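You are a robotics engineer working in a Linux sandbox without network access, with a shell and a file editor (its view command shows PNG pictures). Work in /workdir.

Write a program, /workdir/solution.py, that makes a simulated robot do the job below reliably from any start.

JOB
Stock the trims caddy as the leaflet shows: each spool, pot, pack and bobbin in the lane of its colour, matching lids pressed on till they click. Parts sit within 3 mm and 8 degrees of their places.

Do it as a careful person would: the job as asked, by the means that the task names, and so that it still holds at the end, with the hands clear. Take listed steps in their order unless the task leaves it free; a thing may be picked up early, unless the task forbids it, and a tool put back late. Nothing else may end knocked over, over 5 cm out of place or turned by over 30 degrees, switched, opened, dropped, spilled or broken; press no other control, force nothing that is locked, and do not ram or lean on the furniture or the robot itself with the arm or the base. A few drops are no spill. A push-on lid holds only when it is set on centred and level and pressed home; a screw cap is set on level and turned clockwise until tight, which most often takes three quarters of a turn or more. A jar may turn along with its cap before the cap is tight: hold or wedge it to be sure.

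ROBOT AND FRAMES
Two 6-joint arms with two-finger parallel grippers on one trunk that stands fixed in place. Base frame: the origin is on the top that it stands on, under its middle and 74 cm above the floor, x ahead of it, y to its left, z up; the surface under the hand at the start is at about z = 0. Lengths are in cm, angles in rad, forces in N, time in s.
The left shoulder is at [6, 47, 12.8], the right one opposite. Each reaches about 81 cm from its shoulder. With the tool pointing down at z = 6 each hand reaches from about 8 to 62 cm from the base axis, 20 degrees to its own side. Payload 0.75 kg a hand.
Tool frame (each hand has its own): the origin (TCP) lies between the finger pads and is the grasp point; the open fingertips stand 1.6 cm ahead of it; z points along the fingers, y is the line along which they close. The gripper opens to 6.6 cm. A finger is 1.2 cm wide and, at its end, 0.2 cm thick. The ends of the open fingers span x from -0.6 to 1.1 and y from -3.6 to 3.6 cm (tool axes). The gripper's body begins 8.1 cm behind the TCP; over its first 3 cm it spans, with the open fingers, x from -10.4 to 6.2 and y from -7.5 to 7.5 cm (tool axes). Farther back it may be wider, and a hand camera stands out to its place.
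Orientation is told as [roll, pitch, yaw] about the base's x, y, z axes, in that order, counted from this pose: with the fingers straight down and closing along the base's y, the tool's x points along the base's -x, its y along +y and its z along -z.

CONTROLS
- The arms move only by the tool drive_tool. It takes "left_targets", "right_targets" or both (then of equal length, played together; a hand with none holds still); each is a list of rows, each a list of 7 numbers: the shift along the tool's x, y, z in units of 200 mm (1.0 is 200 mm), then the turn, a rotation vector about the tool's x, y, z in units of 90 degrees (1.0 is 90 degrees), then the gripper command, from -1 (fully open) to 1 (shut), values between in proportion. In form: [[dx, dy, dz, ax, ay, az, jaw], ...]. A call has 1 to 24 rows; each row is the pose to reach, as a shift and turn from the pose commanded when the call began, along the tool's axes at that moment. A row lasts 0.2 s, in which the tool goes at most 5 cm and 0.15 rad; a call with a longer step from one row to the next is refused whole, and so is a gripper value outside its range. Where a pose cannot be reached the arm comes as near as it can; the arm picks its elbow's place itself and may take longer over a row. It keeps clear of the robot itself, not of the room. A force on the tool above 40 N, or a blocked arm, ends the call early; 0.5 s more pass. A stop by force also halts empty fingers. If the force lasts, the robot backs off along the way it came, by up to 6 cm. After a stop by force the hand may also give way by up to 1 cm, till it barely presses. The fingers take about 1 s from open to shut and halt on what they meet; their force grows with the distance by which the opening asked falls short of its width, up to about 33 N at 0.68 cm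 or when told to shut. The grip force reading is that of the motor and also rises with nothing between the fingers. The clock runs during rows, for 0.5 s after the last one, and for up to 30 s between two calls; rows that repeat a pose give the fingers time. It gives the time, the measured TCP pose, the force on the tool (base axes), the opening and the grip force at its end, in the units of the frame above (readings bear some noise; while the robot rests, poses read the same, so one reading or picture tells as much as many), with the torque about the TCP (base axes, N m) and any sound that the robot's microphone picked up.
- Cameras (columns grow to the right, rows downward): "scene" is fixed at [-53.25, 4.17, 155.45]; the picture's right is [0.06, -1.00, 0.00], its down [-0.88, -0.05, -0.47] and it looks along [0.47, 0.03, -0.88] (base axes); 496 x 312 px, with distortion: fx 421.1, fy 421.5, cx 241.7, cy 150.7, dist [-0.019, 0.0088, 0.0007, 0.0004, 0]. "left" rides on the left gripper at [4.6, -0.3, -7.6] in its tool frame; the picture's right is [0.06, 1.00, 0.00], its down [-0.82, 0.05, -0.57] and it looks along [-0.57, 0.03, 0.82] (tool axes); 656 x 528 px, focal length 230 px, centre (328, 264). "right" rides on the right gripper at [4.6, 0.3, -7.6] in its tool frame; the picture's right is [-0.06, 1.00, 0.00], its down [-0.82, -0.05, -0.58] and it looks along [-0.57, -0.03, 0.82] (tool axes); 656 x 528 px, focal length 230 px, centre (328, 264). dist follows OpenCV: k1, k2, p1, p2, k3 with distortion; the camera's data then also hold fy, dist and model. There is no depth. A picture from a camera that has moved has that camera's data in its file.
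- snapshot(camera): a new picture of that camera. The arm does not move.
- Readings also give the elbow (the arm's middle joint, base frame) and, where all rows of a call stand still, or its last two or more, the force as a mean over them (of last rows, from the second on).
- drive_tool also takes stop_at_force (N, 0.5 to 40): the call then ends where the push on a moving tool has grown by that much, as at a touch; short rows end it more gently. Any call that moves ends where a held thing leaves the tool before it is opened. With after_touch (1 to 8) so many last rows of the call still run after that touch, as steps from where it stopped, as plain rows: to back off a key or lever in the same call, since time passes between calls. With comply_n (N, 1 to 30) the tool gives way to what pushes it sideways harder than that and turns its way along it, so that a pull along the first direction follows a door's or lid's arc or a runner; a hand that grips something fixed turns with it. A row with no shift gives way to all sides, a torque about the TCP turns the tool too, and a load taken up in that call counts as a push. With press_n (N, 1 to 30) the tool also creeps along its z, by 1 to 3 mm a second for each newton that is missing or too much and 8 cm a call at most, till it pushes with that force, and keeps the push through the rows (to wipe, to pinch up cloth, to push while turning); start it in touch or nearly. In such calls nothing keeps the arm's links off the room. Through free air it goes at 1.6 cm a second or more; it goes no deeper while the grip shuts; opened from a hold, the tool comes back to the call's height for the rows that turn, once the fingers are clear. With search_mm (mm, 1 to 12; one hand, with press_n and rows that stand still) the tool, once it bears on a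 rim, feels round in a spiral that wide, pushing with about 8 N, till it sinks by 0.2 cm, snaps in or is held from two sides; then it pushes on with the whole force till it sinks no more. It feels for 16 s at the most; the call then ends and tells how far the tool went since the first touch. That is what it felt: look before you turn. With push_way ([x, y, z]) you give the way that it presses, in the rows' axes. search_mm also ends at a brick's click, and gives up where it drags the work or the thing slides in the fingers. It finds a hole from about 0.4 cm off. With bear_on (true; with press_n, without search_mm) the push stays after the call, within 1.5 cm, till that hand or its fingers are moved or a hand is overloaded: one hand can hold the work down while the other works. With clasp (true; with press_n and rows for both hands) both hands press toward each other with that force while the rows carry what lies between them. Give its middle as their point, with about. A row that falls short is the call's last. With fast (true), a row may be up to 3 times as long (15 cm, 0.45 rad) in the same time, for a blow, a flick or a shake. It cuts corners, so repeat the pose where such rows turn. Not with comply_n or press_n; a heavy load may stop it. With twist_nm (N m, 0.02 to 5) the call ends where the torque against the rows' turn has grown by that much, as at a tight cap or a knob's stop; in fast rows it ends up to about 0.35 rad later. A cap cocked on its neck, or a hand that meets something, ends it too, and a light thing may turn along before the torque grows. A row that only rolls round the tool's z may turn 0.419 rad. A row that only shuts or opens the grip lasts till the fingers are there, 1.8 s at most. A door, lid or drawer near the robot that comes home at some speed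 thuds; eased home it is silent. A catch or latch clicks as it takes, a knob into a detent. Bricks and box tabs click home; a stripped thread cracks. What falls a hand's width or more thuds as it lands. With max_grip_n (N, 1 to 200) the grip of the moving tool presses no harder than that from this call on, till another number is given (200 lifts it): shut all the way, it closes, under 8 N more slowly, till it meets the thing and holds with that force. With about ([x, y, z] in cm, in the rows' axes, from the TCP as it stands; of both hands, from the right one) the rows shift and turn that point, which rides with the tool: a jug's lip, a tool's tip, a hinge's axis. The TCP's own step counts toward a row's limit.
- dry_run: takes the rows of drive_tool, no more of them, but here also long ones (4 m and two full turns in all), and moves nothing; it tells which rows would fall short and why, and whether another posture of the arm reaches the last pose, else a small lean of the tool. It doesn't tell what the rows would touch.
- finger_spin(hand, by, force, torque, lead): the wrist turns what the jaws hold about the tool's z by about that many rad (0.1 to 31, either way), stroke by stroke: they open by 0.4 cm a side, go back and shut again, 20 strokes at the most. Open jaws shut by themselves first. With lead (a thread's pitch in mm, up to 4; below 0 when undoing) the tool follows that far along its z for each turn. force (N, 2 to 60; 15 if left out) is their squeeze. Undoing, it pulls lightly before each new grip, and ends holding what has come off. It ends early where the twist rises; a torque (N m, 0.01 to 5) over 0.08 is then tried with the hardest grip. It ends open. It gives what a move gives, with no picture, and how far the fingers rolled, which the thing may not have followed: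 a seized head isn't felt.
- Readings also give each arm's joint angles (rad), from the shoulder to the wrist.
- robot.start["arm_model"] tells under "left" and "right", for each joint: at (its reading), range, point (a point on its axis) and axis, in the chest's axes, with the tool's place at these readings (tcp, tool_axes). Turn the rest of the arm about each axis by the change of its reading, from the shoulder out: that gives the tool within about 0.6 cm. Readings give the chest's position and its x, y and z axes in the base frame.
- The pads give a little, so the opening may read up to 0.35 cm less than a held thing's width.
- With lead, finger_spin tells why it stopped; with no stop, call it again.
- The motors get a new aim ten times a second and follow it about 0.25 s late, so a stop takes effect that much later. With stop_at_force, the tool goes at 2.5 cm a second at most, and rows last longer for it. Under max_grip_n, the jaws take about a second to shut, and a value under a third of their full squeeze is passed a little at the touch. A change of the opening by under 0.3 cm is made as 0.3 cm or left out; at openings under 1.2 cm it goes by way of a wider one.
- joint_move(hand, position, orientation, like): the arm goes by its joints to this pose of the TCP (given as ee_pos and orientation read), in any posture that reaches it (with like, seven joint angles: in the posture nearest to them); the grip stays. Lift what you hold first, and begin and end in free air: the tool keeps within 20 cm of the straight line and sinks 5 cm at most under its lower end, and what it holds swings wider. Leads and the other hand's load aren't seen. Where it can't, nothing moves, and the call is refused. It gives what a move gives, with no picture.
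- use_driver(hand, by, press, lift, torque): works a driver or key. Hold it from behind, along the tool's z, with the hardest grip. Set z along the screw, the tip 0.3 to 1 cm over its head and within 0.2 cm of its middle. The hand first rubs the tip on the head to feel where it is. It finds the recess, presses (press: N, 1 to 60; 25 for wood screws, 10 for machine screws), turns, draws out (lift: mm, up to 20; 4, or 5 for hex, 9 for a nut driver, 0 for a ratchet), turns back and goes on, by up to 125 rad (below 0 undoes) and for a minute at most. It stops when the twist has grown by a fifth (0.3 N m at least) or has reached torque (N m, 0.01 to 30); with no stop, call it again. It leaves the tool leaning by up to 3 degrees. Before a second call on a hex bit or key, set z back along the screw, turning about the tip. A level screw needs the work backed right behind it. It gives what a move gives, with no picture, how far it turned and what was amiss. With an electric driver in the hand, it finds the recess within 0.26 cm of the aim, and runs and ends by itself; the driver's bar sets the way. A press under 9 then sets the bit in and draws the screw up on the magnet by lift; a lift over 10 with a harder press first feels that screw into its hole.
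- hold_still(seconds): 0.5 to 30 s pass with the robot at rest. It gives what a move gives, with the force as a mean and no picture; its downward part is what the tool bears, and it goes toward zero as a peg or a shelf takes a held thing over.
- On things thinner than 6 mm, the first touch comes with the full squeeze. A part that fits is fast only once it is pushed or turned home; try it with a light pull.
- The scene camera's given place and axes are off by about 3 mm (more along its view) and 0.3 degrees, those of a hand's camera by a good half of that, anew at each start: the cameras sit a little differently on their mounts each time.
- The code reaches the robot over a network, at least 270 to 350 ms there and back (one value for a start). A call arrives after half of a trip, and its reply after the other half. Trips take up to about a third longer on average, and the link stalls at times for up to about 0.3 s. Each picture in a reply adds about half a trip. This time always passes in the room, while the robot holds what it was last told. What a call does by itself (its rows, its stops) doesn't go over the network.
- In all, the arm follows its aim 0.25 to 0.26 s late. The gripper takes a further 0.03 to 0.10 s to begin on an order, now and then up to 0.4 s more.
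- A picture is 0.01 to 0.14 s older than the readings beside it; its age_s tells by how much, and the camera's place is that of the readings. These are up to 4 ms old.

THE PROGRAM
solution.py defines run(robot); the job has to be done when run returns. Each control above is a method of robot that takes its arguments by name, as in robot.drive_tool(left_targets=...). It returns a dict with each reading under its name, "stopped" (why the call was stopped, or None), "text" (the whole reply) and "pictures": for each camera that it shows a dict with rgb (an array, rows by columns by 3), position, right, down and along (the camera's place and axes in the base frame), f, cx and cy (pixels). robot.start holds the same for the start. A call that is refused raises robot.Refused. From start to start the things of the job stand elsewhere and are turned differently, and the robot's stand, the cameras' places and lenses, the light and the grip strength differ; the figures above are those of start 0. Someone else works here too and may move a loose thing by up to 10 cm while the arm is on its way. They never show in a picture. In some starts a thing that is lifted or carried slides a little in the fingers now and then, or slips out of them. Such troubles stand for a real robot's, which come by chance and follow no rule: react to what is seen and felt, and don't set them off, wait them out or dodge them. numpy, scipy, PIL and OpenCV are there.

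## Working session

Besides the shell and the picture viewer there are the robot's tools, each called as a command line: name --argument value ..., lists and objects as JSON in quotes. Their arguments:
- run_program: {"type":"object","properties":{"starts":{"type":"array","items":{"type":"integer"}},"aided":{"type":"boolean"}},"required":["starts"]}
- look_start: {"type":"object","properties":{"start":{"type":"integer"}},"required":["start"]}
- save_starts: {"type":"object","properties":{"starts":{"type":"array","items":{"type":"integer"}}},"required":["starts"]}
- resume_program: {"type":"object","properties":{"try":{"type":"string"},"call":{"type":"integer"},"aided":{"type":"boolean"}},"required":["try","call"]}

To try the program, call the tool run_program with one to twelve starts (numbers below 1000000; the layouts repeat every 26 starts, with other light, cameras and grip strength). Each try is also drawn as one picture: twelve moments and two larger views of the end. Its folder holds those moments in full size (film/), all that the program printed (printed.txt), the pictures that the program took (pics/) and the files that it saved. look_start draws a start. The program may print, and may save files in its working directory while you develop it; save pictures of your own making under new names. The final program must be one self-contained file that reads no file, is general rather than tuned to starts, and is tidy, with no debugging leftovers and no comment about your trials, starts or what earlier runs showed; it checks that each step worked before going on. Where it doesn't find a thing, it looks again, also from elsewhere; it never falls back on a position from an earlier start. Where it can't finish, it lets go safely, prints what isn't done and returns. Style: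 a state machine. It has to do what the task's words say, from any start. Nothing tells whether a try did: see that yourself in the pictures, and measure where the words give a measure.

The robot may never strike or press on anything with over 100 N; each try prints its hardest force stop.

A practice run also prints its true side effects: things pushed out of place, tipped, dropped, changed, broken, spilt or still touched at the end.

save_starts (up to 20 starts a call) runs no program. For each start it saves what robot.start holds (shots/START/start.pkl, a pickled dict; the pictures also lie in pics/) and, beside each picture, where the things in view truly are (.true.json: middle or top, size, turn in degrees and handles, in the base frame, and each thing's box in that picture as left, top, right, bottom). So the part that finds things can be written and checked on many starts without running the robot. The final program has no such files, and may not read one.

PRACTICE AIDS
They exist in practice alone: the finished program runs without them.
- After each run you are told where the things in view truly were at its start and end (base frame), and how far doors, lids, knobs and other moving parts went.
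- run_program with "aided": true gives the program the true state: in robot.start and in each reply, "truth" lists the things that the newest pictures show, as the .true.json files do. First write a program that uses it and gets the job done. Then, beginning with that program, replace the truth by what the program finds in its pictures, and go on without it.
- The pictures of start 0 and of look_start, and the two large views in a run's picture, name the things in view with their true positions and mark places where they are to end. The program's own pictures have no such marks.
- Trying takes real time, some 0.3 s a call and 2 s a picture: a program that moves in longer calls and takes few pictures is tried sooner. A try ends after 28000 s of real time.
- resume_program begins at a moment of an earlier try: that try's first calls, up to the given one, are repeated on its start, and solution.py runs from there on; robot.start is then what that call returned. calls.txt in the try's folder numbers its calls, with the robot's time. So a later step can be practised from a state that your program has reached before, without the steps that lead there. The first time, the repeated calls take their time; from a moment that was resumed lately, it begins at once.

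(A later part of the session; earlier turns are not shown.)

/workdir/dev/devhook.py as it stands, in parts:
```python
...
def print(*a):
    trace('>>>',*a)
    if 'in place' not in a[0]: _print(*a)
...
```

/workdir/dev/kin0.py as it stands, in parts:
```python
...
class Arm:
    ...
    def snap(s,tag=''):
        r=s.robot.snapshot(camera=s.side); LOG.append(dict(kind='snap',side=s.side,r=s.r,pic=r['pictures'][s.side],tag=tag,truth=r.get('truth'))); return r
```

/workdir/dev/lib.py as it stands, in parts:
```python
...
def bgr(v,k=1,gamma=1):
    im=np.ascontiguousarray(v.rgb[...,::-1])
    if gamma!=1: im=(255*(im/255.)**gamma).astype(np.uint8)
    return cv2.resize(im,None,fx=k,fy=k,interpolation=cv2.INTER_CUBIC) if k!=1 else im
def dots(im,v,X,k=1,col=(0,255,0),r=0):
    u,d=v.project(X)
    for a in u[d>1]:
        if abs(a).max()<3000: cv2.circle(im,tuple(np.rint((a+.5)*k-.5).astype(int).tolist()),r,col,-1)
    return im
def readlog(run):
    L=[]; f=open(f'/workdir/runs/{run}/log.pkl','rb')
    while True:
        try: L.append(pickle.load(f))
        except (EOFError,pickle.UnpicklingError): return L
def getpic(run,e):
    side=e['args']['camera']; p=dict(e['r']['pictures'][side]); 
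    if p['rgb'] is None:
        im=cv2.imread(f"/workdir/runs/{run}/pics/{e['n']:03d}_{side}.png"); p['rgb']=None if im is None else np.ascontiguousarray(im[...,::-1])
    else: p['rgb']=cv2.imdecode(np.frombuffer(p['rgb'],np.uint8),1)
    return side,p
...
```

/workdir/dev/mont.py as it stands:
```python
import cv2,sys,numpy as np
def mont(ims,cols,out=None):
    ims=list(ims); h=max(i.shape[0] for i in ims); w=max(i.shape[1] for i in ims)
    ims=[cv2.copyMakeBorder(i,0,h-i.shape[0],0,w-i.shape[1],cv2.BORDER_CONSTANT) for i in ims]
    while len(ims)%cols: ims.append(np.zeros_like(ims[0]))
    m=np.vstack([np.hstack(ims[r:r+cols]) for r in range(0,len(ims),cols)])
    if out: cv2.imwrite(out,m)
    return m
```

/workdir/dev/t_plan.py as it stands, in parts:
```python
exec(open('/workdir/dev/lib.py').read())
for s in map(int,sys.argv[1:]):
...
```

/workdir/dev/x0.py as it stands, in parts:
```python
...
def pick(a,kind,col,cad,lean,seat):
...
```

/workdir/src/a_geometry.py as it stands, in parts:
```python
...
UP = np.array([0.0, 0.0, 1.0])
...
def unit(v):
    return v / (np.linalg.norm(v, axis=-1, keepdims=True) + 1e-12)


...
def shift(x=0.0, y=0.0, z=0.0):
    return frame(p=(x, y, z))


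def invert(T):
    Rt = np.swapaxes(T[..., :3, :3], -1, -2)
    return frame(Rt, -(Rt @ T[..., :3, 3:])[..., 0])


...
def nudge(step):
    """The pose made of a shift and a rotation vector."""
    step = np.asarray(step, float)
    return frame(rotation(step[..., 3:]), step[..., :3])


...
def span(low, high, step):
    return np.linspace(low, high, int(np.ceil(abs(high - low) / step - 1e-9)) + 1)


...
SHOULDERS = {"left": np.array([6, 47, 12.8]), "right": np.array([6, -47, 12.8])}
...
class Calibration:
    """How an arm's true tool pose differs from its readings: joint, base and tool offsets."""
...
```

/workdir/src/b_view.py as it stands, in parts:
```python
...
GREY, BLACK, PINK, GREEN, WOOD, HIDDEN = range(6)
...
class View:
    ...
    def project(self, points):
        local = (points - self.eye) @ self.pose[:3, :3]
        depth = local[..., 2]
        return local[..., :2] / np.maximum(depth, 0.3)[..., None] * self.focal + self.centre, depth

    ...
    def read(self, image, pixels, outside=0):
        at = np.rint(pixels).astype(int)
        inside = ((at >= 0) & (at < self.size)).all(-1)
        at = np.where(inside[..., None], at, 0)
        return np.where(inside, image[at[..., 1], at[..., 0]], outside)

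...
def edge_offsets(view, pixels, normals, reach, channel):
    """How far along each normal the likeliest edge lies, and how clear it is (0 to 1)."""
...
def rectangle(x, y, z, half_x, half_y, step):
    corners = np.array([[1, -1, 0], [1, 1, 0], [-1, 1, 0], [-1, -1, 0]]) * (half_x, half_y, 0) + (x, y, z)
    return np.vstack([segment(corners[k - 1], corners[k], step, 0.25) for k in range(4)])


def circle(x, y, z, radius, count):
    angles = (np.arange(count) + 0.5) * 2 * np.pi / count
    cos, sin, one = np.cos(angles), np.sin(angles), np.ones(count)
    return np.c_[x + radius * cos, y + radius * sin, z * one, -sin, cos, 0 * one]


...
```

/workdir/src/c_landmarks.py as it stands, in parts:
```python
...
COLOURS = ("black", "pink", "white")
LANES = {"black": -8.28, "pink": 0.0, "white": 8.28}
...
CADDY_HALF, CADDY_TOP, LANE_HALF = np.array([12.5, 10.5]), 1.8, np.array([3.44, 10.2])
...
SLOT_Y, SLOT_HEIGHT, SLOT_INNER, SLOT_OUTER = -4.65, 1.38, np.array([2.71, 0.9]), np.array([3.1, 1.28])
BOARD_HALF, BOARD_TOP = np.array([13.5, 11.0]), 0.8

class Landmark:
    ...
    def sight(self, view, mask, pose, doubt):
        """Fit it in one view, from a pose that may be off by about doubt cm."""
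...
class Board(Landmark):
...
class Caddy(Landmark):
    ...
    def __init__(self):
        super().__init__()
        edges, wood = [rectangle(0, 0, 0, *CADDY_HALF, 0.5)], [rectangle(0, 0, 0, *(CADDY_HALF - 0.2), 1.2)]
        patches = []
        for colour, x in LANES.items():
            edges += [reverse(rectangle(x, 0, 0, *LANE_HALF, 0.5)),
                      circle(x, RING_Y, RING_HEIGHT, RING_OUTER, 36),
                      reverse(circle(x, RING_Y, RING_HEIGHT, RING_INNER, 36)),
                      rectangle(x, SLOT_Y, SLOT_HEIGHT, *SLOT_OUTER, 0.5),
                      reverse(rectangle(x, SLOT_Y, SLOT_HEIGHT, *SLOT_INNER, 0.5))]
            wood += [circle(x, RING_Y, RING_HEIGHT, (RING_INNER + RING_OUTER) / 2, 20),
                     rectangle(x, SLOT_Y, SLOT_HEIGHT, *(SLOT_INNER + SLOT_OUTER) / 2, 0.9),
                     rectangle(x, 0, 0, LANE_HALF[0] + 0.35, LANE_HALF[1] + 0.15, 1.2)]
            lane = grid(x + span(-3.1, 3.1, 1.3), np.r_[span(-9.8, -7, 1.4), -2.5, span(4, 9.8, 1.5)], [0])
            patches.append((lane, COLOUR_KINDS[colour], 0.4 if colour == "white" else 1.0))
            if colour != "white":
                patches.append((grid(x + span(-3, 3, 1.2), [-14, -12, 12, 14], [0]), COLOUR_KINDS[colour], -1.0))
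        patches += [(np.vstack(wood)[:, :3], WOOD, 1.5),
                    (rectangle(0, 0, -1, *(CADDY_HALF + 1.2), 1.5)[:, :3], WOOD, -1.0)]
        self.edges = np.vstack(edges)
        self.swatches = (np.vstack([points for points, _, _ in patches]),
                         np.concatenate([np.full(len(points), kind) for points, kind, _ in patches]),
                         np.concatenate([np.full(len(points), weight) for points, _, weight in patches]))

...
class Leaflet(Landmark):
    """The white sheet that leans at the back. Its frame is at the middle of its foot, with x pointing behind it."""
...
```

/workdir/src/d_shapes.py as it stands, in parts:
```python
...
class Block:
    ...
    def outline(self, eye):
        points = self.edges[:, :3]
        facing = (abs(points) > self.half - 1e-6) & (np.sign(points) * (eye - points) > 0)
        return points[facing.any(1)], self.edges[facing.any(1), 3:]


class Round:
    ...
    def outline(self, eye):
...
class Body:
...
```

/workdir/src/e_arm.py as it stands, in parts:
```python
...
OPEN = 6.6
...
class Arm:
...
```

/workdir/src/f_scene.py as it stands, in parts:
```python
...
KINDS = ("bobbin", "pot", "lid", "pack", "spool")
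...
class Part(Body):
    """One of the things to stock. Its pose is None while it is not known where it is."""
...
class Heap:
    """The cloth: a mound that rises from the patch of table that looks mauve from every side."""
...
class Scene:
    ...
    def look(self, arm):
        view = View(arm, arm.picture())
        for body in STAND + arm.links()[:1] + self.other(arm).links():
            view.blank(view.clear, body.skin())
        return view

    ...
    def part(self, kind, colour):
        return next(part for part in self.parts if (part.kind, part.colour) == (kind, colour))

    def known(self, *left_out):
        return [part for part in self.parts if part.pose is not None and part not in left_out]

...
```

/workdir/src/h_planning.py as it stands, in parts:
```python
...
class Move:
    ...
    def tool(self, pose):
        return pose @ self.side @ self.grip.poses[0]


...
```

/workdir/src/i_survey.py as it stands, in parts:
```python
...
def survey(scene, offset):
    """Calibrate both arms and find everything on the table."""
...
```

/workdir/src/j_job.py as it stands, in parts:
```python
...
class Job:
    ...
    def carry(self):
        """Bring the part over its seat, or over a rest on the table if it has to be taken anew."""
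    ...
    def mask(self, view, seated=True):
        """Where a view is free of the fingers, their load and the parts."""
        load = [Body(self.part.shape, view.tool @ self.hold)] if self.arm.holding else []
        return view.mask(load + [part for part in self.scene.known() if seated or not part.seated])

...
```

```bash
cd /workdir; cat dev/fitcaddy.py; grep -n -E "lid|Lid" runs/014_start13/trace.txt | head -5; awk '/approach black lid/,/approach black pack/' runs/014_start13/trace.txt | cut -c1-150 | grep -v -E "track|choose"
```

```text
import cv2,numpy as np,json,sys
from scipy.optimize import least_squares
from scipy.ndimage import map_coordinates
from scipy.spatial.transform import Rotation as Rot
sys.path.insert(0,'dev')
from mont import mont
f=230.1
P0=dict(pitch=8.3,lw=3.42,ll=10.2,ry=0.8,ro=2.48,ri=2.08,rh=1.0,sy=-4.7,sox=3.12,soy=1.3,six=2.75,siy=0.92,sh=1.1,piny=-8.4,pinh=1.6,pinr=.25,pegy=7.6,pegh=4.0,pegr=.35,th=1.4,ly=0.)
names=list(P0)
def rect(cx,cy,hx,hy,z,n=10):
    out=[]
    s=np.linspace(-.85,.85,n)
    for a,b,N in(((hx,0),(0,hy),(1,0)),((-hx,0),(0,hy),(-1,0)),((0,hy),(hx,0),(0,1)),((0,-hy),(hx,0),(0,-1))):
        for t in s: out.append([cx+a[0]+t*b[0],cy+a[1]+t*b[1],z,N[0],N[1],0])
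    return np.array(out)
def circ(cx,cy,r,z,n=40):
    a=np.arange(n)*2*np.pi/n
    return np.c_[cx+r*np.cos(a),cy+r*np.sin(a),0*a+z,np.cos(a),np.sin(a),0*a]
def model(p):
    E=[];sg=[]
    def add(e,s): E.append(e); sg.extend([s]*len(e))
    add(rect(0,0,12.5,10.5,0,25),(1,3))
    for k in(-1,0,1):
        x=k*p['pitch']
        add(rect(x,p['ly'],p['lw'],p['ll'],0,20),(-1,k+1))
        add(circ(x,p['ry'],p['ro'],p['rh']),(1,k+1)); add(circ(x,p['ry'],p['ri'],p['rh']),(-1,k+1))
        add(rect(x,p['sy'],p['sox'],p['soy'],p['sh']),(1,k+1)); add(rect(x,p['sy'],p['six'],p['siy'],p['sh']),(-1,k+1))
    return np.vstack(E),np.array(sg)
def proj(X,c):
    R=Rot.from_rotvec(c[:3]).as_matrix(); Y=(X-c[3:])@R.T
    return Y[:,:2]/Y[:,2:]*f+[327.5,263.5],Y[:,2]
if __name__=='__main__':
  files=[f'runs/005_start0/pics/0{n}_left' for n in(25,27,29,32,34)]
  ims=[cv2.imread(x+'.png')[...,::-1].astype(np.float32) for x in files]
  Rc=Rot.from_euler('z',-3,degrees=True).as_matrix(); tc=np.array([25.2,10.7,1.4])
  cams=[]
  for x in files:
    j=json.load(open(x+'.json')); R=np.array([j['right'],j['down'],j['along']])@Rc
    cams.append(np.r_[Rot.from_matrix(R).as_rotvec(),Rc.T@(np.array(j['position'])-tc)])
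  Rt=np.array([[-0.03631811,0.99925811,0.01281477],[0.96104607,0.03140777,0.2745979],[0.2739917,0.02228846,-0.96147375]])
  dR=Rt@Rot.from_rotvec(cams[3][:3]).as_matrix().T; dt=Rt@(np.array([-4.70,-1.48,19.27])-cams[3][3:])
  for c in cams:
    R=dR@Rot.from_rotvec(c[:3]).as_matrix(); c[3:]+=R.T@dt; c[:3]=Rot.from_matrix(R).as_rotvec()
  p=dict(P0)
  fm=np.zeros((528,656),np.uint8)
  cv2.fillPoly(fm,[np.array([[0,230],[110,232],[255,198],[260,230],[175,470],[120,528],[0,528]]),np.array([[656,255],[520,255],[398,208],[393,240],[470,460],[520,528],[656,528]])],1)
  for it,L in enumerate([12,12,8,8,6,4,3,3,2,2,2,2]):
    E,sg=model(p); obs=[]
    for im,c in zip(ims,cams):
        T=np.c_[-E[:,4],E[:,3],E[:,5]]
        u,z=proj(E[:,:3],c); t=proj(E[:,:3]+.01*T,c)[0]-u; n=np.c_[t[:,1],-t[:,0]]; n/=np.linalg.norm(n,axis=1)[:,None]
        n*=np.sign(((proj(E[:,:3]+.01*E[:,3:],c)[0]-u)*n).sum(1))[:,None]
        ok=(z>1)&(u[:,0]>8)&(u[:,0]<648)&(u[:,1]>8)&(u[:,1]<500)
        ok[ok]&=fm[u[ok,1].astype(int),u[ok,0].astype(int)]==0
        s=np.arange(-L-1,L+1.01,.25); pts=u[:,None]+s[None,:,None]*n[:,None]
        ch=im[...,1]*1.0+im[...,0]*.0-im[...,2] if it<6 else im[...,1]*1.3+im[...,0]*.4-im[...,2]*1.3
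        ch=cv2.GaussianBlur(ch,(0,0),.7)
        pr=map_coordinates(ch,[pts[...,1],pts[...,0]],order=3,mode='nearest')
        g=-(pr[:,8:]-pr[:,:-8])*sg[:,:1]; k=g.argmax(1); d=s[4:-4][k]
        ok&=(g.max(1)>10)&(k>0)&(k<g.shape[1]-1)
        obs.append((ok,u+d[:,None]*n,n))
    free=[n for n in names if n[:3] not in('pin','peg','th')] if it>=6 else []
    def res(x):
        q=dict(p); q.update(zip(free,x[30:])); E=model(q)[0] if free else E0
        return np.concatenate([((proj(E[ok,:3],x[6*i:6*i+6])[0]-u[ok])*n[ok]).sum(1) for i,(ok,u,n) in enumerate(obs)])
    E0=E
    r=least_squares(res,np.r_[np.concatenate(cams),[p[n] for n in free]],loss='cauchy',f_scale=max(.4,L/6),max_nfev=15)
    cams=[r.x[6*i:6*i+6] for i in range(5)]; p.update(zip(free,r.x[30:]))
    print(it,len(r.fun),np.median(abs(r.fun)))
  print({k:round(float(v),3) for k,v in p.items()})
  import pickle; pickle.dump((cams,p),open('dev/c.pkl','wb'))
  out=[]
  for im,c in zip(ims,cams):
    big=cv2.resize(im[...,::-1].astype(np.uint8),None,fx=3,fy=3,interpolation=cv2.INTER_CUBIC)
    E=model(p)[0]
    E=np.vstack([E,rect(0,0,12.5,10.5,-p['th'],25)]+[circ(k*p['pitch'],p[a+'y'],p[a+'r'],z,12) for k in(-1,0,1) for a in('pin','peg') for z in(0,p[a+'h'])])
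    u,z=proj(E[:,:3],c)
    for a in u[z>1]: cv2.circle(big,tuple(np.round((a+.5)*3-.5).astype(int).tolist()),1,(0,255,0),-1)
    out.append(big)
  cv2.imwrite('v/a.png',out[4][:900,100:1900])
51:   found black lid 0.83 [ 33.58 -28.78   1.37] 4 true at [33.6, -28.8, 1.3]|0
55:   found pink lid 0.65 [ 39.17 -38.35   1.38] 1 true at [39.2, -38.3, 1.3]|0
59:   found pink lid 0.65 [ 39.18 -38.33   1.45] 1 true at [39.2, -38.3, 1.3]|0
60:   found white lid 0.74 [ 32.99 -21.39   1.48] 0 true at [33.1, -21.4, 1.3]|0
72:      slide #74 z 2.75 [-0.7  0.2  1. ] [0.5 0.4 1.2] gap 4.1
[260 502s] approach black lid true at [33.6, -28.8, 1.3]|0
   plan right cost 0.2 lean 10 grip [0.06 0.   1.43] 10 rest None
   Caddy #262 0.62/47 [ 0.5 -1.8  0.3  0.1  0.1  0.1]
[264 509s] grasp  
      slide #266 z 2.88 [-0.3 -1.2 -1.1] [-0.9 -0.2  3.5] gap 5.5
      slide #267 z 2.88 [1.8 2.1 4.3] [-0.6  0.3 -3.4] gap 5.5
      slide #268 z 2.88 [-0.8 -0.1 -1.2] [-0.8  0.4  7.6] gap 5.5
      slide #269 z 2.88 [1.6 0.2 1.9] [ 0.  -0.8 -3.1] gap 5.5
      slide #270 z 2.88 [-0.4 -0.6  0.2] [ 2.8  2.1 -0.5] gap 5.5
   held #274 0.70/90 [ 0.4 -0.1 -0.3 -0.1 -0.1 -0. ] true at [33.5, -28.8, 7.0]|0
[274 528s] carry  
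   held #276 0.72/90 [-0.2  0.1  0.2  0.2  0.5  0. ] true seat [0.  0.2 7. ]|0
   Caddy #276 0.62/338 [ 1.3  0.3 -0.3 -0.3  0.1  0. ]
[276 532s] insert  
   held #278 0.67/90 [-0.  -0.  -0.1  0.  -0.1 -0. ] true seat [-0.4  0.2  3.1]|0
   Caddy #278 0.62/282 [-0.2 -0.   0.2 -0.1  0.2 -0.1]
      slide #279 z 8.73 [ 0.1 -0.7 -5.1] [ 4.1  7.4 -0.3] gap 3.96
      slide #280 z 8.08 [ 0.1 -0.6 -1.3] [4.2 9.2 0.5] gap 3.96
      slide #281 z 7.43 [ 0.8 -0.9 -1.2] [-1.7 -3.6  0.1] gap 3.96
      slide #282 z 6.68 [0.7 0.6 5.2] [0.9 1.  8.1] gap 3.96
   held #285 0.68/90 [-0.4  0.  -1.2  0.3  1.4 -0. ] true seat [-0.1  0.2  2.6]|1
   Caddy #285 0.64/285 [ 0.3  0.3  0.3 -0.2  0.1  0.1]
      slide #286 z 8.84 [-0.5 -0.3 -2.7] [ 3.2  7.4 -0.1] gap 3.96
      slide #287 z 8.19 [0.6 1.  3.8] [3.6 6.4 0.1] gap 3.96
      slide #288 z 7.54 [ 1.6 -1.5 -1.8] [-1.4 -3.1  3.4] gap 3.96
      slide #289 z 6.79 [2.1 0.  5.5] [ 0.2 -0.8  8.4] gap 3.96
   held #292 0.67/89 [ 0.   0.  -0.1  0.   1.2 -0. ] true seat [-0.   0.1  3. ]|1
   Caddy #292 0.62/285 [-0.1 -0.3  0.3 -0.1  0.1 -0.1]
      slide #293 z 8.86 [ 0.6 -0.3 -3.9] [ 3.6  7.4 -0.3] gap 3.96
      slide #294 z 8.21 [-0.  -0.4  1.3] [3.5 7.1 0.6] gap 3.96
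      slide #295 z 7.56 [-0.2 -0.4 -0.6] [-0.3  0.9  1.2] gap 3.96
      slide #296 z 6.81 [0.7 1.5 5.4] [-3.3 -6.   2.1] gap 3.96
   held #299 0.74/89 [ 0.   0.  -0.  -0.   0.2 -0. ] true seat [-0.1 -0.   3.2]|0
   Caddy #299 0.64/280 [-0.2 -0.   0.4 -0.1  0.1 -0. ]
      slide #300 z 8.87 [-1.2 -1.1 -2.2] [-1.6 -3.6 -0.3] gap 3.96
      slide #301 z 8.22 [ 1.6 -0.9  0.6] [0.3 1.5 1.3] gap 3.96
      slide #302 z 7.57 [0.3 1.2 2.6] [0.2 0.3 2.4] gap 3.96
      slide #303 z 6.82 [-0.5  1.1  4.8] [0.4 0.9 8. ] gap 3.96
>>> black lid: it does not go in
[304 588s] recover  
[305 590s] carry  
   held #307 0.69/88 [ 0.1 -0.1 -0.1  0.1  2.4 -0. ] true seat [0.2 0.2 6.5]|3
   Caddy #307 0.63/324 [ 0.2  0.1 -0.5 -0.3  0.2  0. ]
[307 591s] insert  
   held #309 0.74/89 [-0.2  0.   0.2  0.1  0.3 -0. ] true seat [0.  0.  3.4]|0
   Caddy #309 0.62/276 [-0.1 -0.1  0.3 -0.1  0.1  0. ]
      slide #310 z 8.85 [-0.7 -1.1 -2.3] [ 4.   6.6 -0.4] gap 3.96
      slide #311 z 8.20 [0.7 0.6 2.8] [-2.8 -6.4 -1.3] gap 3.96
      slide #312 z 7.55 [-0.4 -2.1 -2.1] [-3.6 -4.   0.7] gap 3.96
      slide #313 z 6.80 [-0.2  0.4  1.1] [-0.9 -0.5  1.9] gap 3.96
      slide #314 z 6.38 [-0.2  1.1  3.4] [ 0.4 -0.2 10.2] gap 3.96
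[314 605s] press  
   #315 drive_tool None snap
      press 18 {} [32.58  2.44  6.62] [-5.9 -9.3 18.2]
[315 606s] release  true seat [0.  0.  0.1]|1
   Caddy #319 0.64/326 [ 0.  -0.2 -0.1 -0.1  0.2 -0.1]
   seated? black lid #319 0.63/134 [ 0.  -0.5  2.   0.2 -0.6  0. ] true seat [0.  0.  0.1]|0
>>> black lid: in place
[319 612s] approach pink lid true at [39.2, -38.3, 1.3]|0
   plan right cost 0.0 lean 0 grip [0.29 0.   1.4 ] 0 rest None
   Caddy #322 0.00/0 [0. 0. 0. 0. 0. 0.]
[324 621s] grasp  
      slide #326 z 2.90 [ 0.3 -0.9  0.3] [-0.7  0.4  1.2] gap 5.46
      slide #327 z 2.90 [-0.6  0.7 -0.9] [-2.6 -1.8  1.2] gap 5.46
      slide #328 z 2.90 [1.1 1.2 1.8] [ 3.9  1.6 -1. ] gap 5.46
      slide #329 z 2.90 [ 0.1 -1.5 -2.7] [-0.7  0.2  1. ] gap 5.46
      slide #330 z 2.90 [0.6 0.9 2.5] [ 0.6 -0.6 -3.2] gap 5.46
   held #334 0.64/108 [-0.3 -0.1 -0.8 -0.   0.1  0. ] true at [39.2, -38.2, 6.9]|0
[334 638s] carry  
   held #336 0.54/107 [-0.2  0.   0.8  0.1 -0.2  0. ] true seat [0.  0.4 7.5]|0
   Caddy #336 0.69/466 [-0.3  0.4 -0.1 -0.1 -0.   0. ]
[336 644s] insert  
   held #338 0.57/107 [ 0.   0.   0.1 -0.   0.1 -0. ] true seat [-0.2 -0.1  2.8]|0
   Caddy #338 0.67/457 [-0.2 -0.3  0.3 -0.1  0.1  0.1]
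      slide #339 z 8.89 [ 0.1 -0.4 -3. ] [-0.5  1.6  2.1] gap 3.96
      slide #340 z 8.24 [-0.7  0.6  0.4] [0.3 2.2 1. ] gap 3.96
      slide #341 z 7.59 [-0.  -0.4 -0.4] [ 0.  -1.1  1.2] gap 3.96
      slide #342 z 6.84 [0.5 0.5 0.8] [1.2 1.2 8.2] gap 3.96
      slide #343 z 6.42 [0.5 0.8 4.9] [ 0.1 -1.7 11.7] gap 3.96
[343 656s] press  
      press 18 {} [25.15  0.06  6.89] [-0.7 -5.2 18.6]
   #345 drive_tool None snap
      press 30 {} [25.19  0.15  6.52] [ -4.5 -12.6  25.9]
[345 660s] release  true seat [-0.1 -0.1  0.1]|1
   Caddy #349 0.67/460 [ 0.2  0.  -0.9  0.   0.1 -0.1]
   seated? pink lid #349 0.65/141 [-0.1 -0.5  2.7 -0.7 -0.6 -0. ] true seat [-0.  -0.   0.1]|0
>>> pink lid: in place
[349 665s] approach white lid true at [33.1, -21.4, 1.3]|0
   plan right cost 0.0 lean 0 grip [0.29 0.   1.4 ] 0 rest None
   Caddy #353 0.60/128 [-0.1 -2.4 -0.2  0.1  0.1 -0.1]
[355 674s] grasp  
      slide #357 z 2.97 [-0.4 -0.4 -0.1] [0.5 1.2 0.9] gap 5.48
   held #361 0.56/98 [-0.3 -0.1  0.  -0.3  0.3 -0. ] true at [33.1, -21.2, 7.1]|0
[361 685s] carry  
   held #363 0.57/98 [-0.2  0.1  0.8  0.1 -0.4 -0. ] true seat [-0.1  0.2  7.5]|1
   Caddy #363 0.66/396 [-1.  -0.9  0.3 -0.1  0.3 -0. ]
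[363 688s] insert  
   held #365 0.62/98 [ 0.   0.1  0.   0.3 -0.1  0. ] true seat [-0.   0.   2.9]|0
   Caddy #365 0.63/383 [ 0.1  0.1  1.1 -0.1  0.1 -0. ]
      slide #366 z 8.61 [-0.3 -0.9 -1.3] [0.4 1.  1.6] gap 3.96
      slide #367 z 7.96 [-0.1  0.8  0.7] [ 0.3 -0.7  1.7] gap 3.96
      slide #368 z 7.31 [-0.4 -0.  -0.2] [-0.8 -0.3  1.1] gap 3.96
      slide #369 z 6.56 [-0.3  0.7  0.6] [-0.4  0.4  2. ] gap 3.96
      slide #370 z 6.14 [0.2 0.7 4. ] [-1.1 -3.1  7. ] gap 3.96
[370 701s] press  
   #371 drive_tool None snap
      press 18 {} [17.33 -2.97  6.43] [-1.1 -5.4 20.5]
[371 703s] release  true seat [-0.1 -0.2  0.1]|0
   Caddy #375 0.63/466 [ 0.3  0.4  0.4 -0.1  0.2  0. ]
   seated? white lid #375 0.72/151 [ 0.1 -0.3  3.1  0.3 -0.7  0. ] true seat [-0.1 -0.1  0.1]|0
>>> white lid: it does not show in its place
[375 708s] recover  
[375 708s] seek white lid true seat [-0.1 -0.1  0.1]|0
   Caddy #378 0.63/609 [-0.   0.3 -0.6 -0.1  0.1  0. ]
   Caddy #380 0.71/503 [ 0.9  0.4 -0.4 -0.1  0.1 -0.1]
   Caddy #382 0.57/511 [-1.1  0.5  1.1 -0.2 -0.1 -0.1]
   Caddy #385 0.64/483 [ 0.7 -0.3 -0.4 -0.1 -0.3  0.2]
   Caddy #378 0.63/610 [-0.5 -0.6 -0.6 -0.1  0.1  0. ]
   seated? white lid #378 0.72/141 [-0.  -0.7  2.3 -0.   0.4 -0. ] true seat [-0.1 -0.1  0.1]|0
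[385 728s] approach black pack true at [47.7, 29.9, 2.9]|0
```

```bash
cd /workdir; cat >> dev/lib.py <<'E'
class Shell: pass
def restore(d,cloth=None):
    """A Scene from a dump."""
    sc=Scene.__new__(Scene); sc.arms=[]
    for side in('right','left'):
        a=Arm.__new__(Arm); a.side=side; a.shoulder=SHOULDERS[side]; o,a.mount,a.table_colour,a.q,a.gap=d['arms'][side]; a.calibration=Calibration(side,o); a.command=a.q; a.opening=OPEN; a.sag=np.zeros(6); sc.arms.append(a)
    sc.parts=[Part(k,c) for k in KINDS for c in COLOURS]
    for p,(P,s) in zip(sc.parts,d['parts']): p.pose,p.seated=P,s
    sc.caddy=Caddy(); sc.caddy.pose=d['caddy']; sc.boards=[]
    for P in d['boards']: b=Board(); b.pose=P; sc.boards.append(b)
    sc.leaflet=Leaflet(); sc.leaflet.pose=d['leaflet']; sc.cloth=None
    if cloth: sc.cloth=Heap.__new__(Heap); sc.cloth.__dict__.update(cloth)
    return sc
def run_views(run,pick=lambda n,state:True):
    """Yields (view, scene, dump); survey views get the calibration from after the survey."""
    L=readlog(run); after=next((e for e in L if e.get('tag')=='state' and e['state']=='choose'),None); cloth=next((e['cloth'] for e in L if e.get('tag')=='cloth'),None); state=None
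    for e in L:
        if e['kind']=='snapshot': snap=e
        if e.get('tag')=='state': state=e['state']
        if e.get('tag')=='view' and pick(e['n'],state):
            d=dict(e,state=state)
            if state=='survey' and after: d.update({k:after[k] for k in('caddy','boards','leaflet','parts')},arms={s:after['arms'][s][:3]+e['arms'][s][3:] for s in SHOULDERS})
            sc=restore(d,cloth); side,p=getpic(run,snap); a=sc.arms[side=='left']; a.picture=lambda:p
            v=sc.look(a); v.n=e['n']; v.truth={t['name']:t for t in snap['r'].get('truth') or []}; v.run=run
            v.part=None if d['part'] is None else sc.parts[d['part']]
            v.load=[Body(v.part.shape,v.tool@d['hold'])] if d['hold'] is not None and v.part and state in('carry','insert','press','set_down','grasp') else []
            yield v,sc,d
def one_view(run,n): return next(run_views(run,lambda k,s:k==n))
E
cat > dev/t_bundle.py <<'E'
exec(open('/workdir/dev/lib.py').read())
P0=dict(pitch=8.28,lx=3.44,ly=10.2,ry=.8,ro=2.47,ri=2.08,rh=1.1,sy=-4.65,sox=3.1,soy=1.28,six=2.71,siy=.9,sh=1.38,ox=12.5,oy=10.5,oz=0.)
cad=Caddy(); E0=cad.edges.copy()
def model(p):
    # same points as Caddy.edges, moved by the parameters
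    out=[]; cls=[]
    def rect(x,y,z,hx,hy,h0): 
        e=rectangle(0,0,0,*h0,0.5)[:,:3]*(hx/h0[0],hy/h0[1],1)+(x,y,z); return e
    out.append(rect(0,0,p['oz'],p['ox'],p['oy'],(12.5,10.5))); cls+=[0]*len(out[-1])
    for k in(-1,0,1):
        x=k*p['pitch']
        for e in(rect(x,0,0,p['lx'],p['ly'],LANE_HALF),circle(x,p['ry'],p['rh'],p['ro'],36)[:,:3],circle(x,p['ry'],p['rh'],p['ri'],36)[:,:3],rect(x,p['sy'],p['sh'],p['sox'],p['soy'],SLOT_OUTER),rect(x,p['sy'],p['sh'],p['six'],p['siy'],SLOT_INNER)):
            out.append(e); cls+=[k+2]*len(e)
    return np.vstack(out),np.array(cls)
X0,CLS=model(P0); assert abs(X0-E0[:,:3]).max()<1e-6
names=list(P0); D=np.array([model({**P0,n:P0[n]+1})[0]-X0 for n in names])
data=[]
for run in sys.argv[1:]:
    for v,sc,d in run_views(run):
        m=v.mask(v.load+sc.known()); f=sc.caddy.sight(v,m,sc.caddy.pose,.25)
        if f.support>.55 and f.count>280: v.kinds=None; data.append([v,m,f.pose,d['state']])
print(len(data))
extra=['f','cx','cy','k1','b0','bK','bP','bW']
x=np.zeros(len(names)+len(extra))
def solve(prior):
  x=np.zeros(len(names)+len(extra)); poses=[d[2].copy() for d in data]
  for it in range(4):
    X=X0+np.tensordot(x[:len(names)],D,1); H=np.diag(prior**-2.); g=-H@x; keep=[]; rs=[]
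    fx,cx,cy,k1=x[len(names):len(names)+4]; bias=x[-4:]
    for (v,m,_,st),pose in zip(data,poses):
        eye=carry(invert(pose),v.eye[None])[0]; pts=cad.outline(eye)[0]; vis=(E0[:,None,:3]==pts[None]).all(2).any(1)
        C=invert(v.pose)@pose; Y=carry(C,X); s=Y[:,:2]/np.maximum(Y[:,2:],.3); r2=(s**2).sum(1,keepdims=True)
        u=s*v.focal*(1+fx+k1*r2)+v.centre+(cx,cy); ok=vis&(Y[:,2]>1.5)&(v.read(m,u)>0)
        s,u,Y,r2=s[ok],u[ok],Y[ok],r2[ok]; al=E0[ok,3:]@C[:3,:3].T; n=unit(al[:,:2]-s*al[:,2:])[:,::-1]*(-1,1)
        off,cl=edge_offsets(v,u,n,2,cad.channel); off=off-bias[CLS[ok]]
        pull=np.c_[n,-(n*s).sum(1)]*(v.focal/Y[:,2:])@C[:3,:3]
        A=np.c_[pull,np.cross(X[ok],pull)]; B=np.c_[np.einsum('pni,ni->np',D[:,ok],pull),(n*s).sum(1)*v.focal,n,(n*s*r2).sum(1)*v.focal,np.eye(4)[CLS[ok]]]
        w=cl/(1+(off/.6)**2)**2; AA=np.linalg.inv(A.T@(A*w[:,None])); AB=A.T@(B*w[:,None]); Ar=A.T@(w*off)
        H=H+B.T@(B*w[:,None])-AB.T@AA@AB; g=g+B.T@(w*off)-AB.T@AA@Ar; keep.append((AA,AB,Ar)); rs.append(np.c_[off,cl])
    dx=np.linalg.solve(H,g); x+=dx
    poses=[P@nudge(AA@(Ar-AB@dx)) for P,(AA,AB,Ar) in zip(poses,keep)]; rs=np.vstack(rs)
  print('res',np.median(abs(rs[rs[:,1]>.5,0])),{n:round(float(P0.get(n,0)+a),3) for n,a in zip(names+extra,x)})
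  return poses
pr=dict.fromkeys(names,.3); pr.update(f=1e-6,cx=1e-6,cy=1e-6,k1=1e-6,b0=1,bK=1,bP=1,bW=1)
solve(np.array(list({**pr,'ox':1e-4,'oy':1e-4,'oz':1e-4}.values())))
solve(np.array(list({**pr,'ox':1e-4,'oy':1e-4}.values())))
solve(np.array(list({**pr,'pitch':1e-4}.values())))
solve(np.array(list({**pr,'pitch':1e-4,'f':.02,'cx':3,'cy':3,'k1':.02}.values())))
E
time python dev/t_bundle.py 014_start2; time python dev/t_bundle.py 014_start13
```

```text
61
res 0.2541109295512312 {'pitch': 8.277, 'lx': 3.444, 'ly': 10.196, 'ry': 0.811, 'ro': 2.466, 'ri': 2.068, 'rh': 1.064, 'sy': -4.634, 'sox': 3.118, 'soy': 1.291, 'six': 2.703, 'siy': 0.883, 'sh': 1.341, 'ox': 12.5, 'oy': 10.5, 'oz': -0.0, 'f': -0.0, 'cx': 0.0, 'cy': -0.0, 'k1': -0.0, 'b0': 0.099, 'bK': 0.444, 'bP': 0.065, 'bW': -0.078}
res 0.22818010580267212 {'pitch': 8.233, 'lx': 3.426, 'ly': 10.146, 'ry': 0.806, 'ro': 2.455, 'ri': 2.057, 'rh': 1.047, 'sy': -4.615, 'sox': 3.1, 'soy': 1.285, 'six': 2.686, 'siy': 0.879, 'sh': 1.322, 'ox': 12.5, 'oy': 10.5, 'oz': -0.137, 'f': -0.0, 'cx': 0.0, 'cy': 0.0, 'k1': -0.0, 'b0': 0.393, 'bK': 0.451, 'bP': 0.069, 'bW': -0.094}
res 0.22828145404582856 {'pitch': 8.28, 'lx': 3.445, 'ly': 10.201, 'ry': 0.811, 'ro': 2.469, 'ri': 2.069, 'rh': 1.054, 'sy': -4.639, 'sox': 3.118, 'soy': 1.293, 'six': 2.701, 'siy': 0.884, 'sh': 1.33, 'ox': 12.572, 'oy': 10.555, 'oz': -0.137, 'f': -0.0, 'cx': -0.0, 'cy': 0.0, 'k1': -0.0, 'b0': 0.41, 'bK': 0.449, 'bP': 0.066, 'bW': -0.095}
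res 0.2287236675620079 {'pitch': 8.28, 'lx': 3.446, 'ly': 10.202, 'ry': 0.811, 'ro': 2.469, 'ri': 2.069, 'rh': 1.053, 'sy': -4.639, 'sox': 3.118, 'soy': 1.293, 'six': 2.701, 'siy': 0.884, 'sh': 1.33, 'ox': 12.572, 'oy': 10.556, 'oz': -0.136, 'f': -0.001, 'cx': 0.021, 'cy': 0.005, 'k1': -0.0, 'b0': 0.41, 'bK': 0.447, 'bP': 0.067, 'bW': -0.097}
53
res 0.29290292451360816 {'pitch': 8.269, 'lx': 3.442, 'ly': 10.19, 'ry': 0.811, 'ro': 2.467, 'ri': 2.068, 'rh': 1.059, 'sy': -4.635, 'sox': 3.107, 'soy': 1.291, 'six': 2.694, 'siy': 0.877, 'sh': 1.348, 'ox': 12.5, 'oy': 10.5, 'oz': -0.0, 'f': -0.0, 'cx': 0.0, 'cy': 0.0, 'k1': -0.0, 'b0': -0.02, 'bK': 0.454, 'bP': 0.087, 'bW': -0.071}
res 0.2726174269572939 {'pitch': 8.234, 'lx': 3.428, 'ly': 10.153, 'ry': 0.811, 'ro': 2.458, 'ri': 2.061, 'rh': 1.042, 'sy': -4.616, 'sox': 3.093, 'soy': 1.286, 'six': 2.682, 'siy': 0.875, 'sh': 1.327, 'ox': 12.5, 'oy': 10.5, 'oz': -0.116, 'f': -0.0, 'cx': -0.0, 'cy': 0.0, 'k1': -0.0, 'b0': 0.236, 'bK': 0.469, 'bP': 0.098, 'bW': -0.071}
res 0.26895901593567206 {'pitch': 8.28, 'lx': 3.447, 'ly': 10.208, 'ry': 0.816, 'ro': 2.472, 'ri': 2.072, 'rh': 1.049, 'sy': -4.642, 'sox': 3.111, 'soy': 1.293, 'six': 2.697, 'siy': 0.88, 'sh': 1.335, 'ox': 12.571, 'oy': 10.556, 'oz': -0.117, 'f': -0.0, 'cx': 0.0, 'cy': 0.0, 'k1': -0.0, 'b0': 0.255, 'bK': 0.468, 'bP': 0.098, 'bW': -0.07}
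res 0.27205916456641777 {'pitch': 8.28, 'lx': 3.447, 'ly': 10.208, 'ry': 0.814, 'ro': 2.472, 'ri': 2.072, 'rh': 1.049, 'sy': -4.643, 'sox': 3.111, 'soy': 1.293, 'six': 2.697, 'siy': 0.879, 'sh': 1.335, 'ox': 12.572, 'oy': 10.556, 'oz': -0.117, 'f': -0.001, 'cx': 0.014, 'cy': 0.166, 'k1': -0.0, 'b0': 0.261, 'bK': 0.459, 'bP': 0.096, 'bW': -0.078}
real	0m31.205s
user	0m30.195s
sys	0m1.009s

real	0m24.094s
user	0m23.542s
sys	0m0.752s
```

```bash
cd /workdir; python - <<'E'
import re
s=open('src/c_landmarks.py').read()
a=s.index('LANES = '); b=s.index('BOARD_HALF, BOARD_TOP')
s=s[:a]+'''LANES = {"black": -8.2, "pink": 0.0, "white": 8.2}
COLOUR_KINDS = {"black": BLACK, "pink": PINK, "white": GREY}
CADDY_HALF, CADDY_TOP, LANE_HALF = np.array([12.5, 10.5]), 1.8, np.array([3.41, 10.1])
PIN_Y, PIN_HEIGHT, PIN_RADIUS = -8.4, 1.6, 0.26
PEG_Y, PEG_HEIGHT, PEG_RADIUS = 7.5, 4.0, 0.35
RING_Y, RING_HEIGHT, RING_INNER, RING_OUTER = 0.8, 1.04, 2.04, 2.455
SLOT_Y, SLOT_HEIGHT, SLOT_INNER, SLOT_OUTER = -4.6, 1.32, np.array([2.665, 0.865]), np.array([3.095, 1.29])
'''+s[b:]
s=s.replace("edges, wood = [rectangle(0, 0, 0, *CADDY_HALF, 0.5)], [rectangle(0, 0, 0, *(CADDY_HALF - 0.2), 1.2)]","edges = [rectangle(0, 0, -0.12, *(CADDY_HALF - 0.03), 0.5)]\n        wood = [rectangle(0, 0, 0, *(CADDY_HALF - 0.2), 1.2)]")
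open('src/c_landmarks.py','w').write(s)
E
cat > dev/t_pin.py <<'E'
exec(open('/workdir/dev/lib.py').read())
out=[]; rows={'pin':[],'peg':[]}
for run in sys.argv[1:]:
  for v,sc,d in run_views(run):
    m=v.mask(v.load+sc.known()); f=sc.caddy.sight(v,m,sc.caddy.pose,.25)
    if f.support<.55 or f.count<250: continue
    for name,y,h,r,kind in(('pin',PIN_Y,PIN_HEIGHT,PIN_RADIUS,'bobbin'),('peg',PEG_Y,PEG_HEIGHT,PEG_RADIUS,'spool')):
      for c,x in LANES.items():
        P=f.pose@shift(x,y,h/2); u,z=v.project(carry(P,np.array([[0,0,-h/2],[0,0,h/2]])))
        if sc.part(kind,c).seated or not v.read(m,u).all() or z.min()<2: continue
        eye=carry(invert(P),v.eye[None])[0]; side=unit(np.cross(eye,UP))
        if np.hypot(*eye[:2])<.45*eye[2]: continue
        # both flanks
        res=[]
        for sg in(-1,1):
            X=carry(P,sg*r*side+span(-.25*h,.25*h,.1)[:,None]*UP); u0,zz=v.project(X); dn=(v.project(X+.01*sg*(P[:3,:3]@side))[0]-u0)/.01
            t=unit(v.project(X+.01*P[:3,2])[0]-u0); n=t[:,::-1]*(1,-1); n*=np.sign((n*dn).sum(1))[:,None]
            o,cl=edge_offsets(v,u0,n,2.5,sc.caddy.channel); res.append((np.median(o/(n*dn).sum(1)),np.median(cl)))
        if min(res[0][1],res[1][1])>.4: rows[name].append([*side[:2],(res[1][0]-res[0][0])/2,r+(res[0][0]+res[1][0])/2,z.mean(),x])
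        if z.mean()<(11 if name=='pin' else 12): 
            k=6; im=bgr(v,k,.8); dots(im,v,carry(P,np.vstack([circle(0,0,zz,r,12)[:,:3] for zz in(-h/2,h/2)])),k,(0,255,0),1); cc=np.clip(u.mean(0),30,v.size-30).astype(int); out.append(im[(cc[1]-30)*k:(cc[1]+30)*k,(cc[0]-25)*k:(cc[0]+25)*k].copy())
for n,R in rows.items():
    R=np.array(R); w=1/R[:,4]; s=np.linalg.lstsq(R[:,:2]*w[:,None],R[:,2]*w,rcond=None)[0]; print(n,len(R),'offset mm',s*10,'radius',[round(np.median(R[R[:,5]==x,3]),3) for x in LANES.values()],'res',np.std(R[:,2]-R[:,:2]@s))
print(len(out)); out=out[::max(1,len(out)//10)][:10]
cv2.imwrite('v/a.png',np.vstack([np.hstack(out[:5]),np.hstack(out[5:10])]))
E
python dev/t_pin.py 014_start2 014_start13
```

```text
Traceback (most recent call last):
  File "/workdir/dev/t_pin.py", line 23, in <module>
    R=np.array(R); w=1/R[:,4]; s=np.linalg.lstsq(R[:,:2]*w[:,None],R[:,2]*w,rcond=None)[0]; print(n,len(R),'offset mm',s*10,'radius',[round(np.median(R[R[:,5]==x,3]),3) for x in LANES.values()],'res',np.std(R[:,2]-R[:,:2]@s))
                       ~^^^^^
IndexError: too many indices for array: array is 1-dimensional, but 2 were indexed
```

View /workdir/v/a.png

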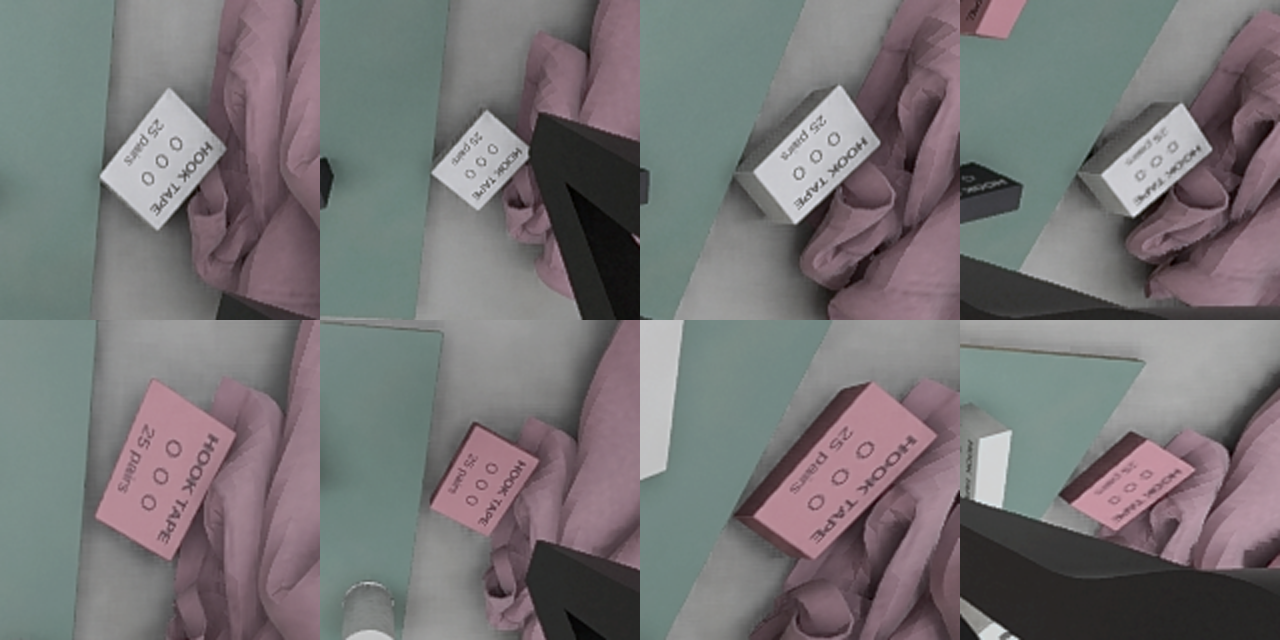

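```bash
cd /workdir; sed -i 's/n,2.5,sc.caddy.channel/n,2.0,None/' dev/t_pin.py; python dev/t_pin.py 014_start2 014_start13
```

```text
pin 50 offset mm [-0.01  0.07] radius [np.float64(0.262), np.float64(0.289), np.float64(0.295)] res 0.018228033066712546
peg 150 offset mm [ 0.04 -0.01] radius [np.float64(0.359), np.float64(0.354), np.float64(0.356)] res 0.013152310454541948
12
```

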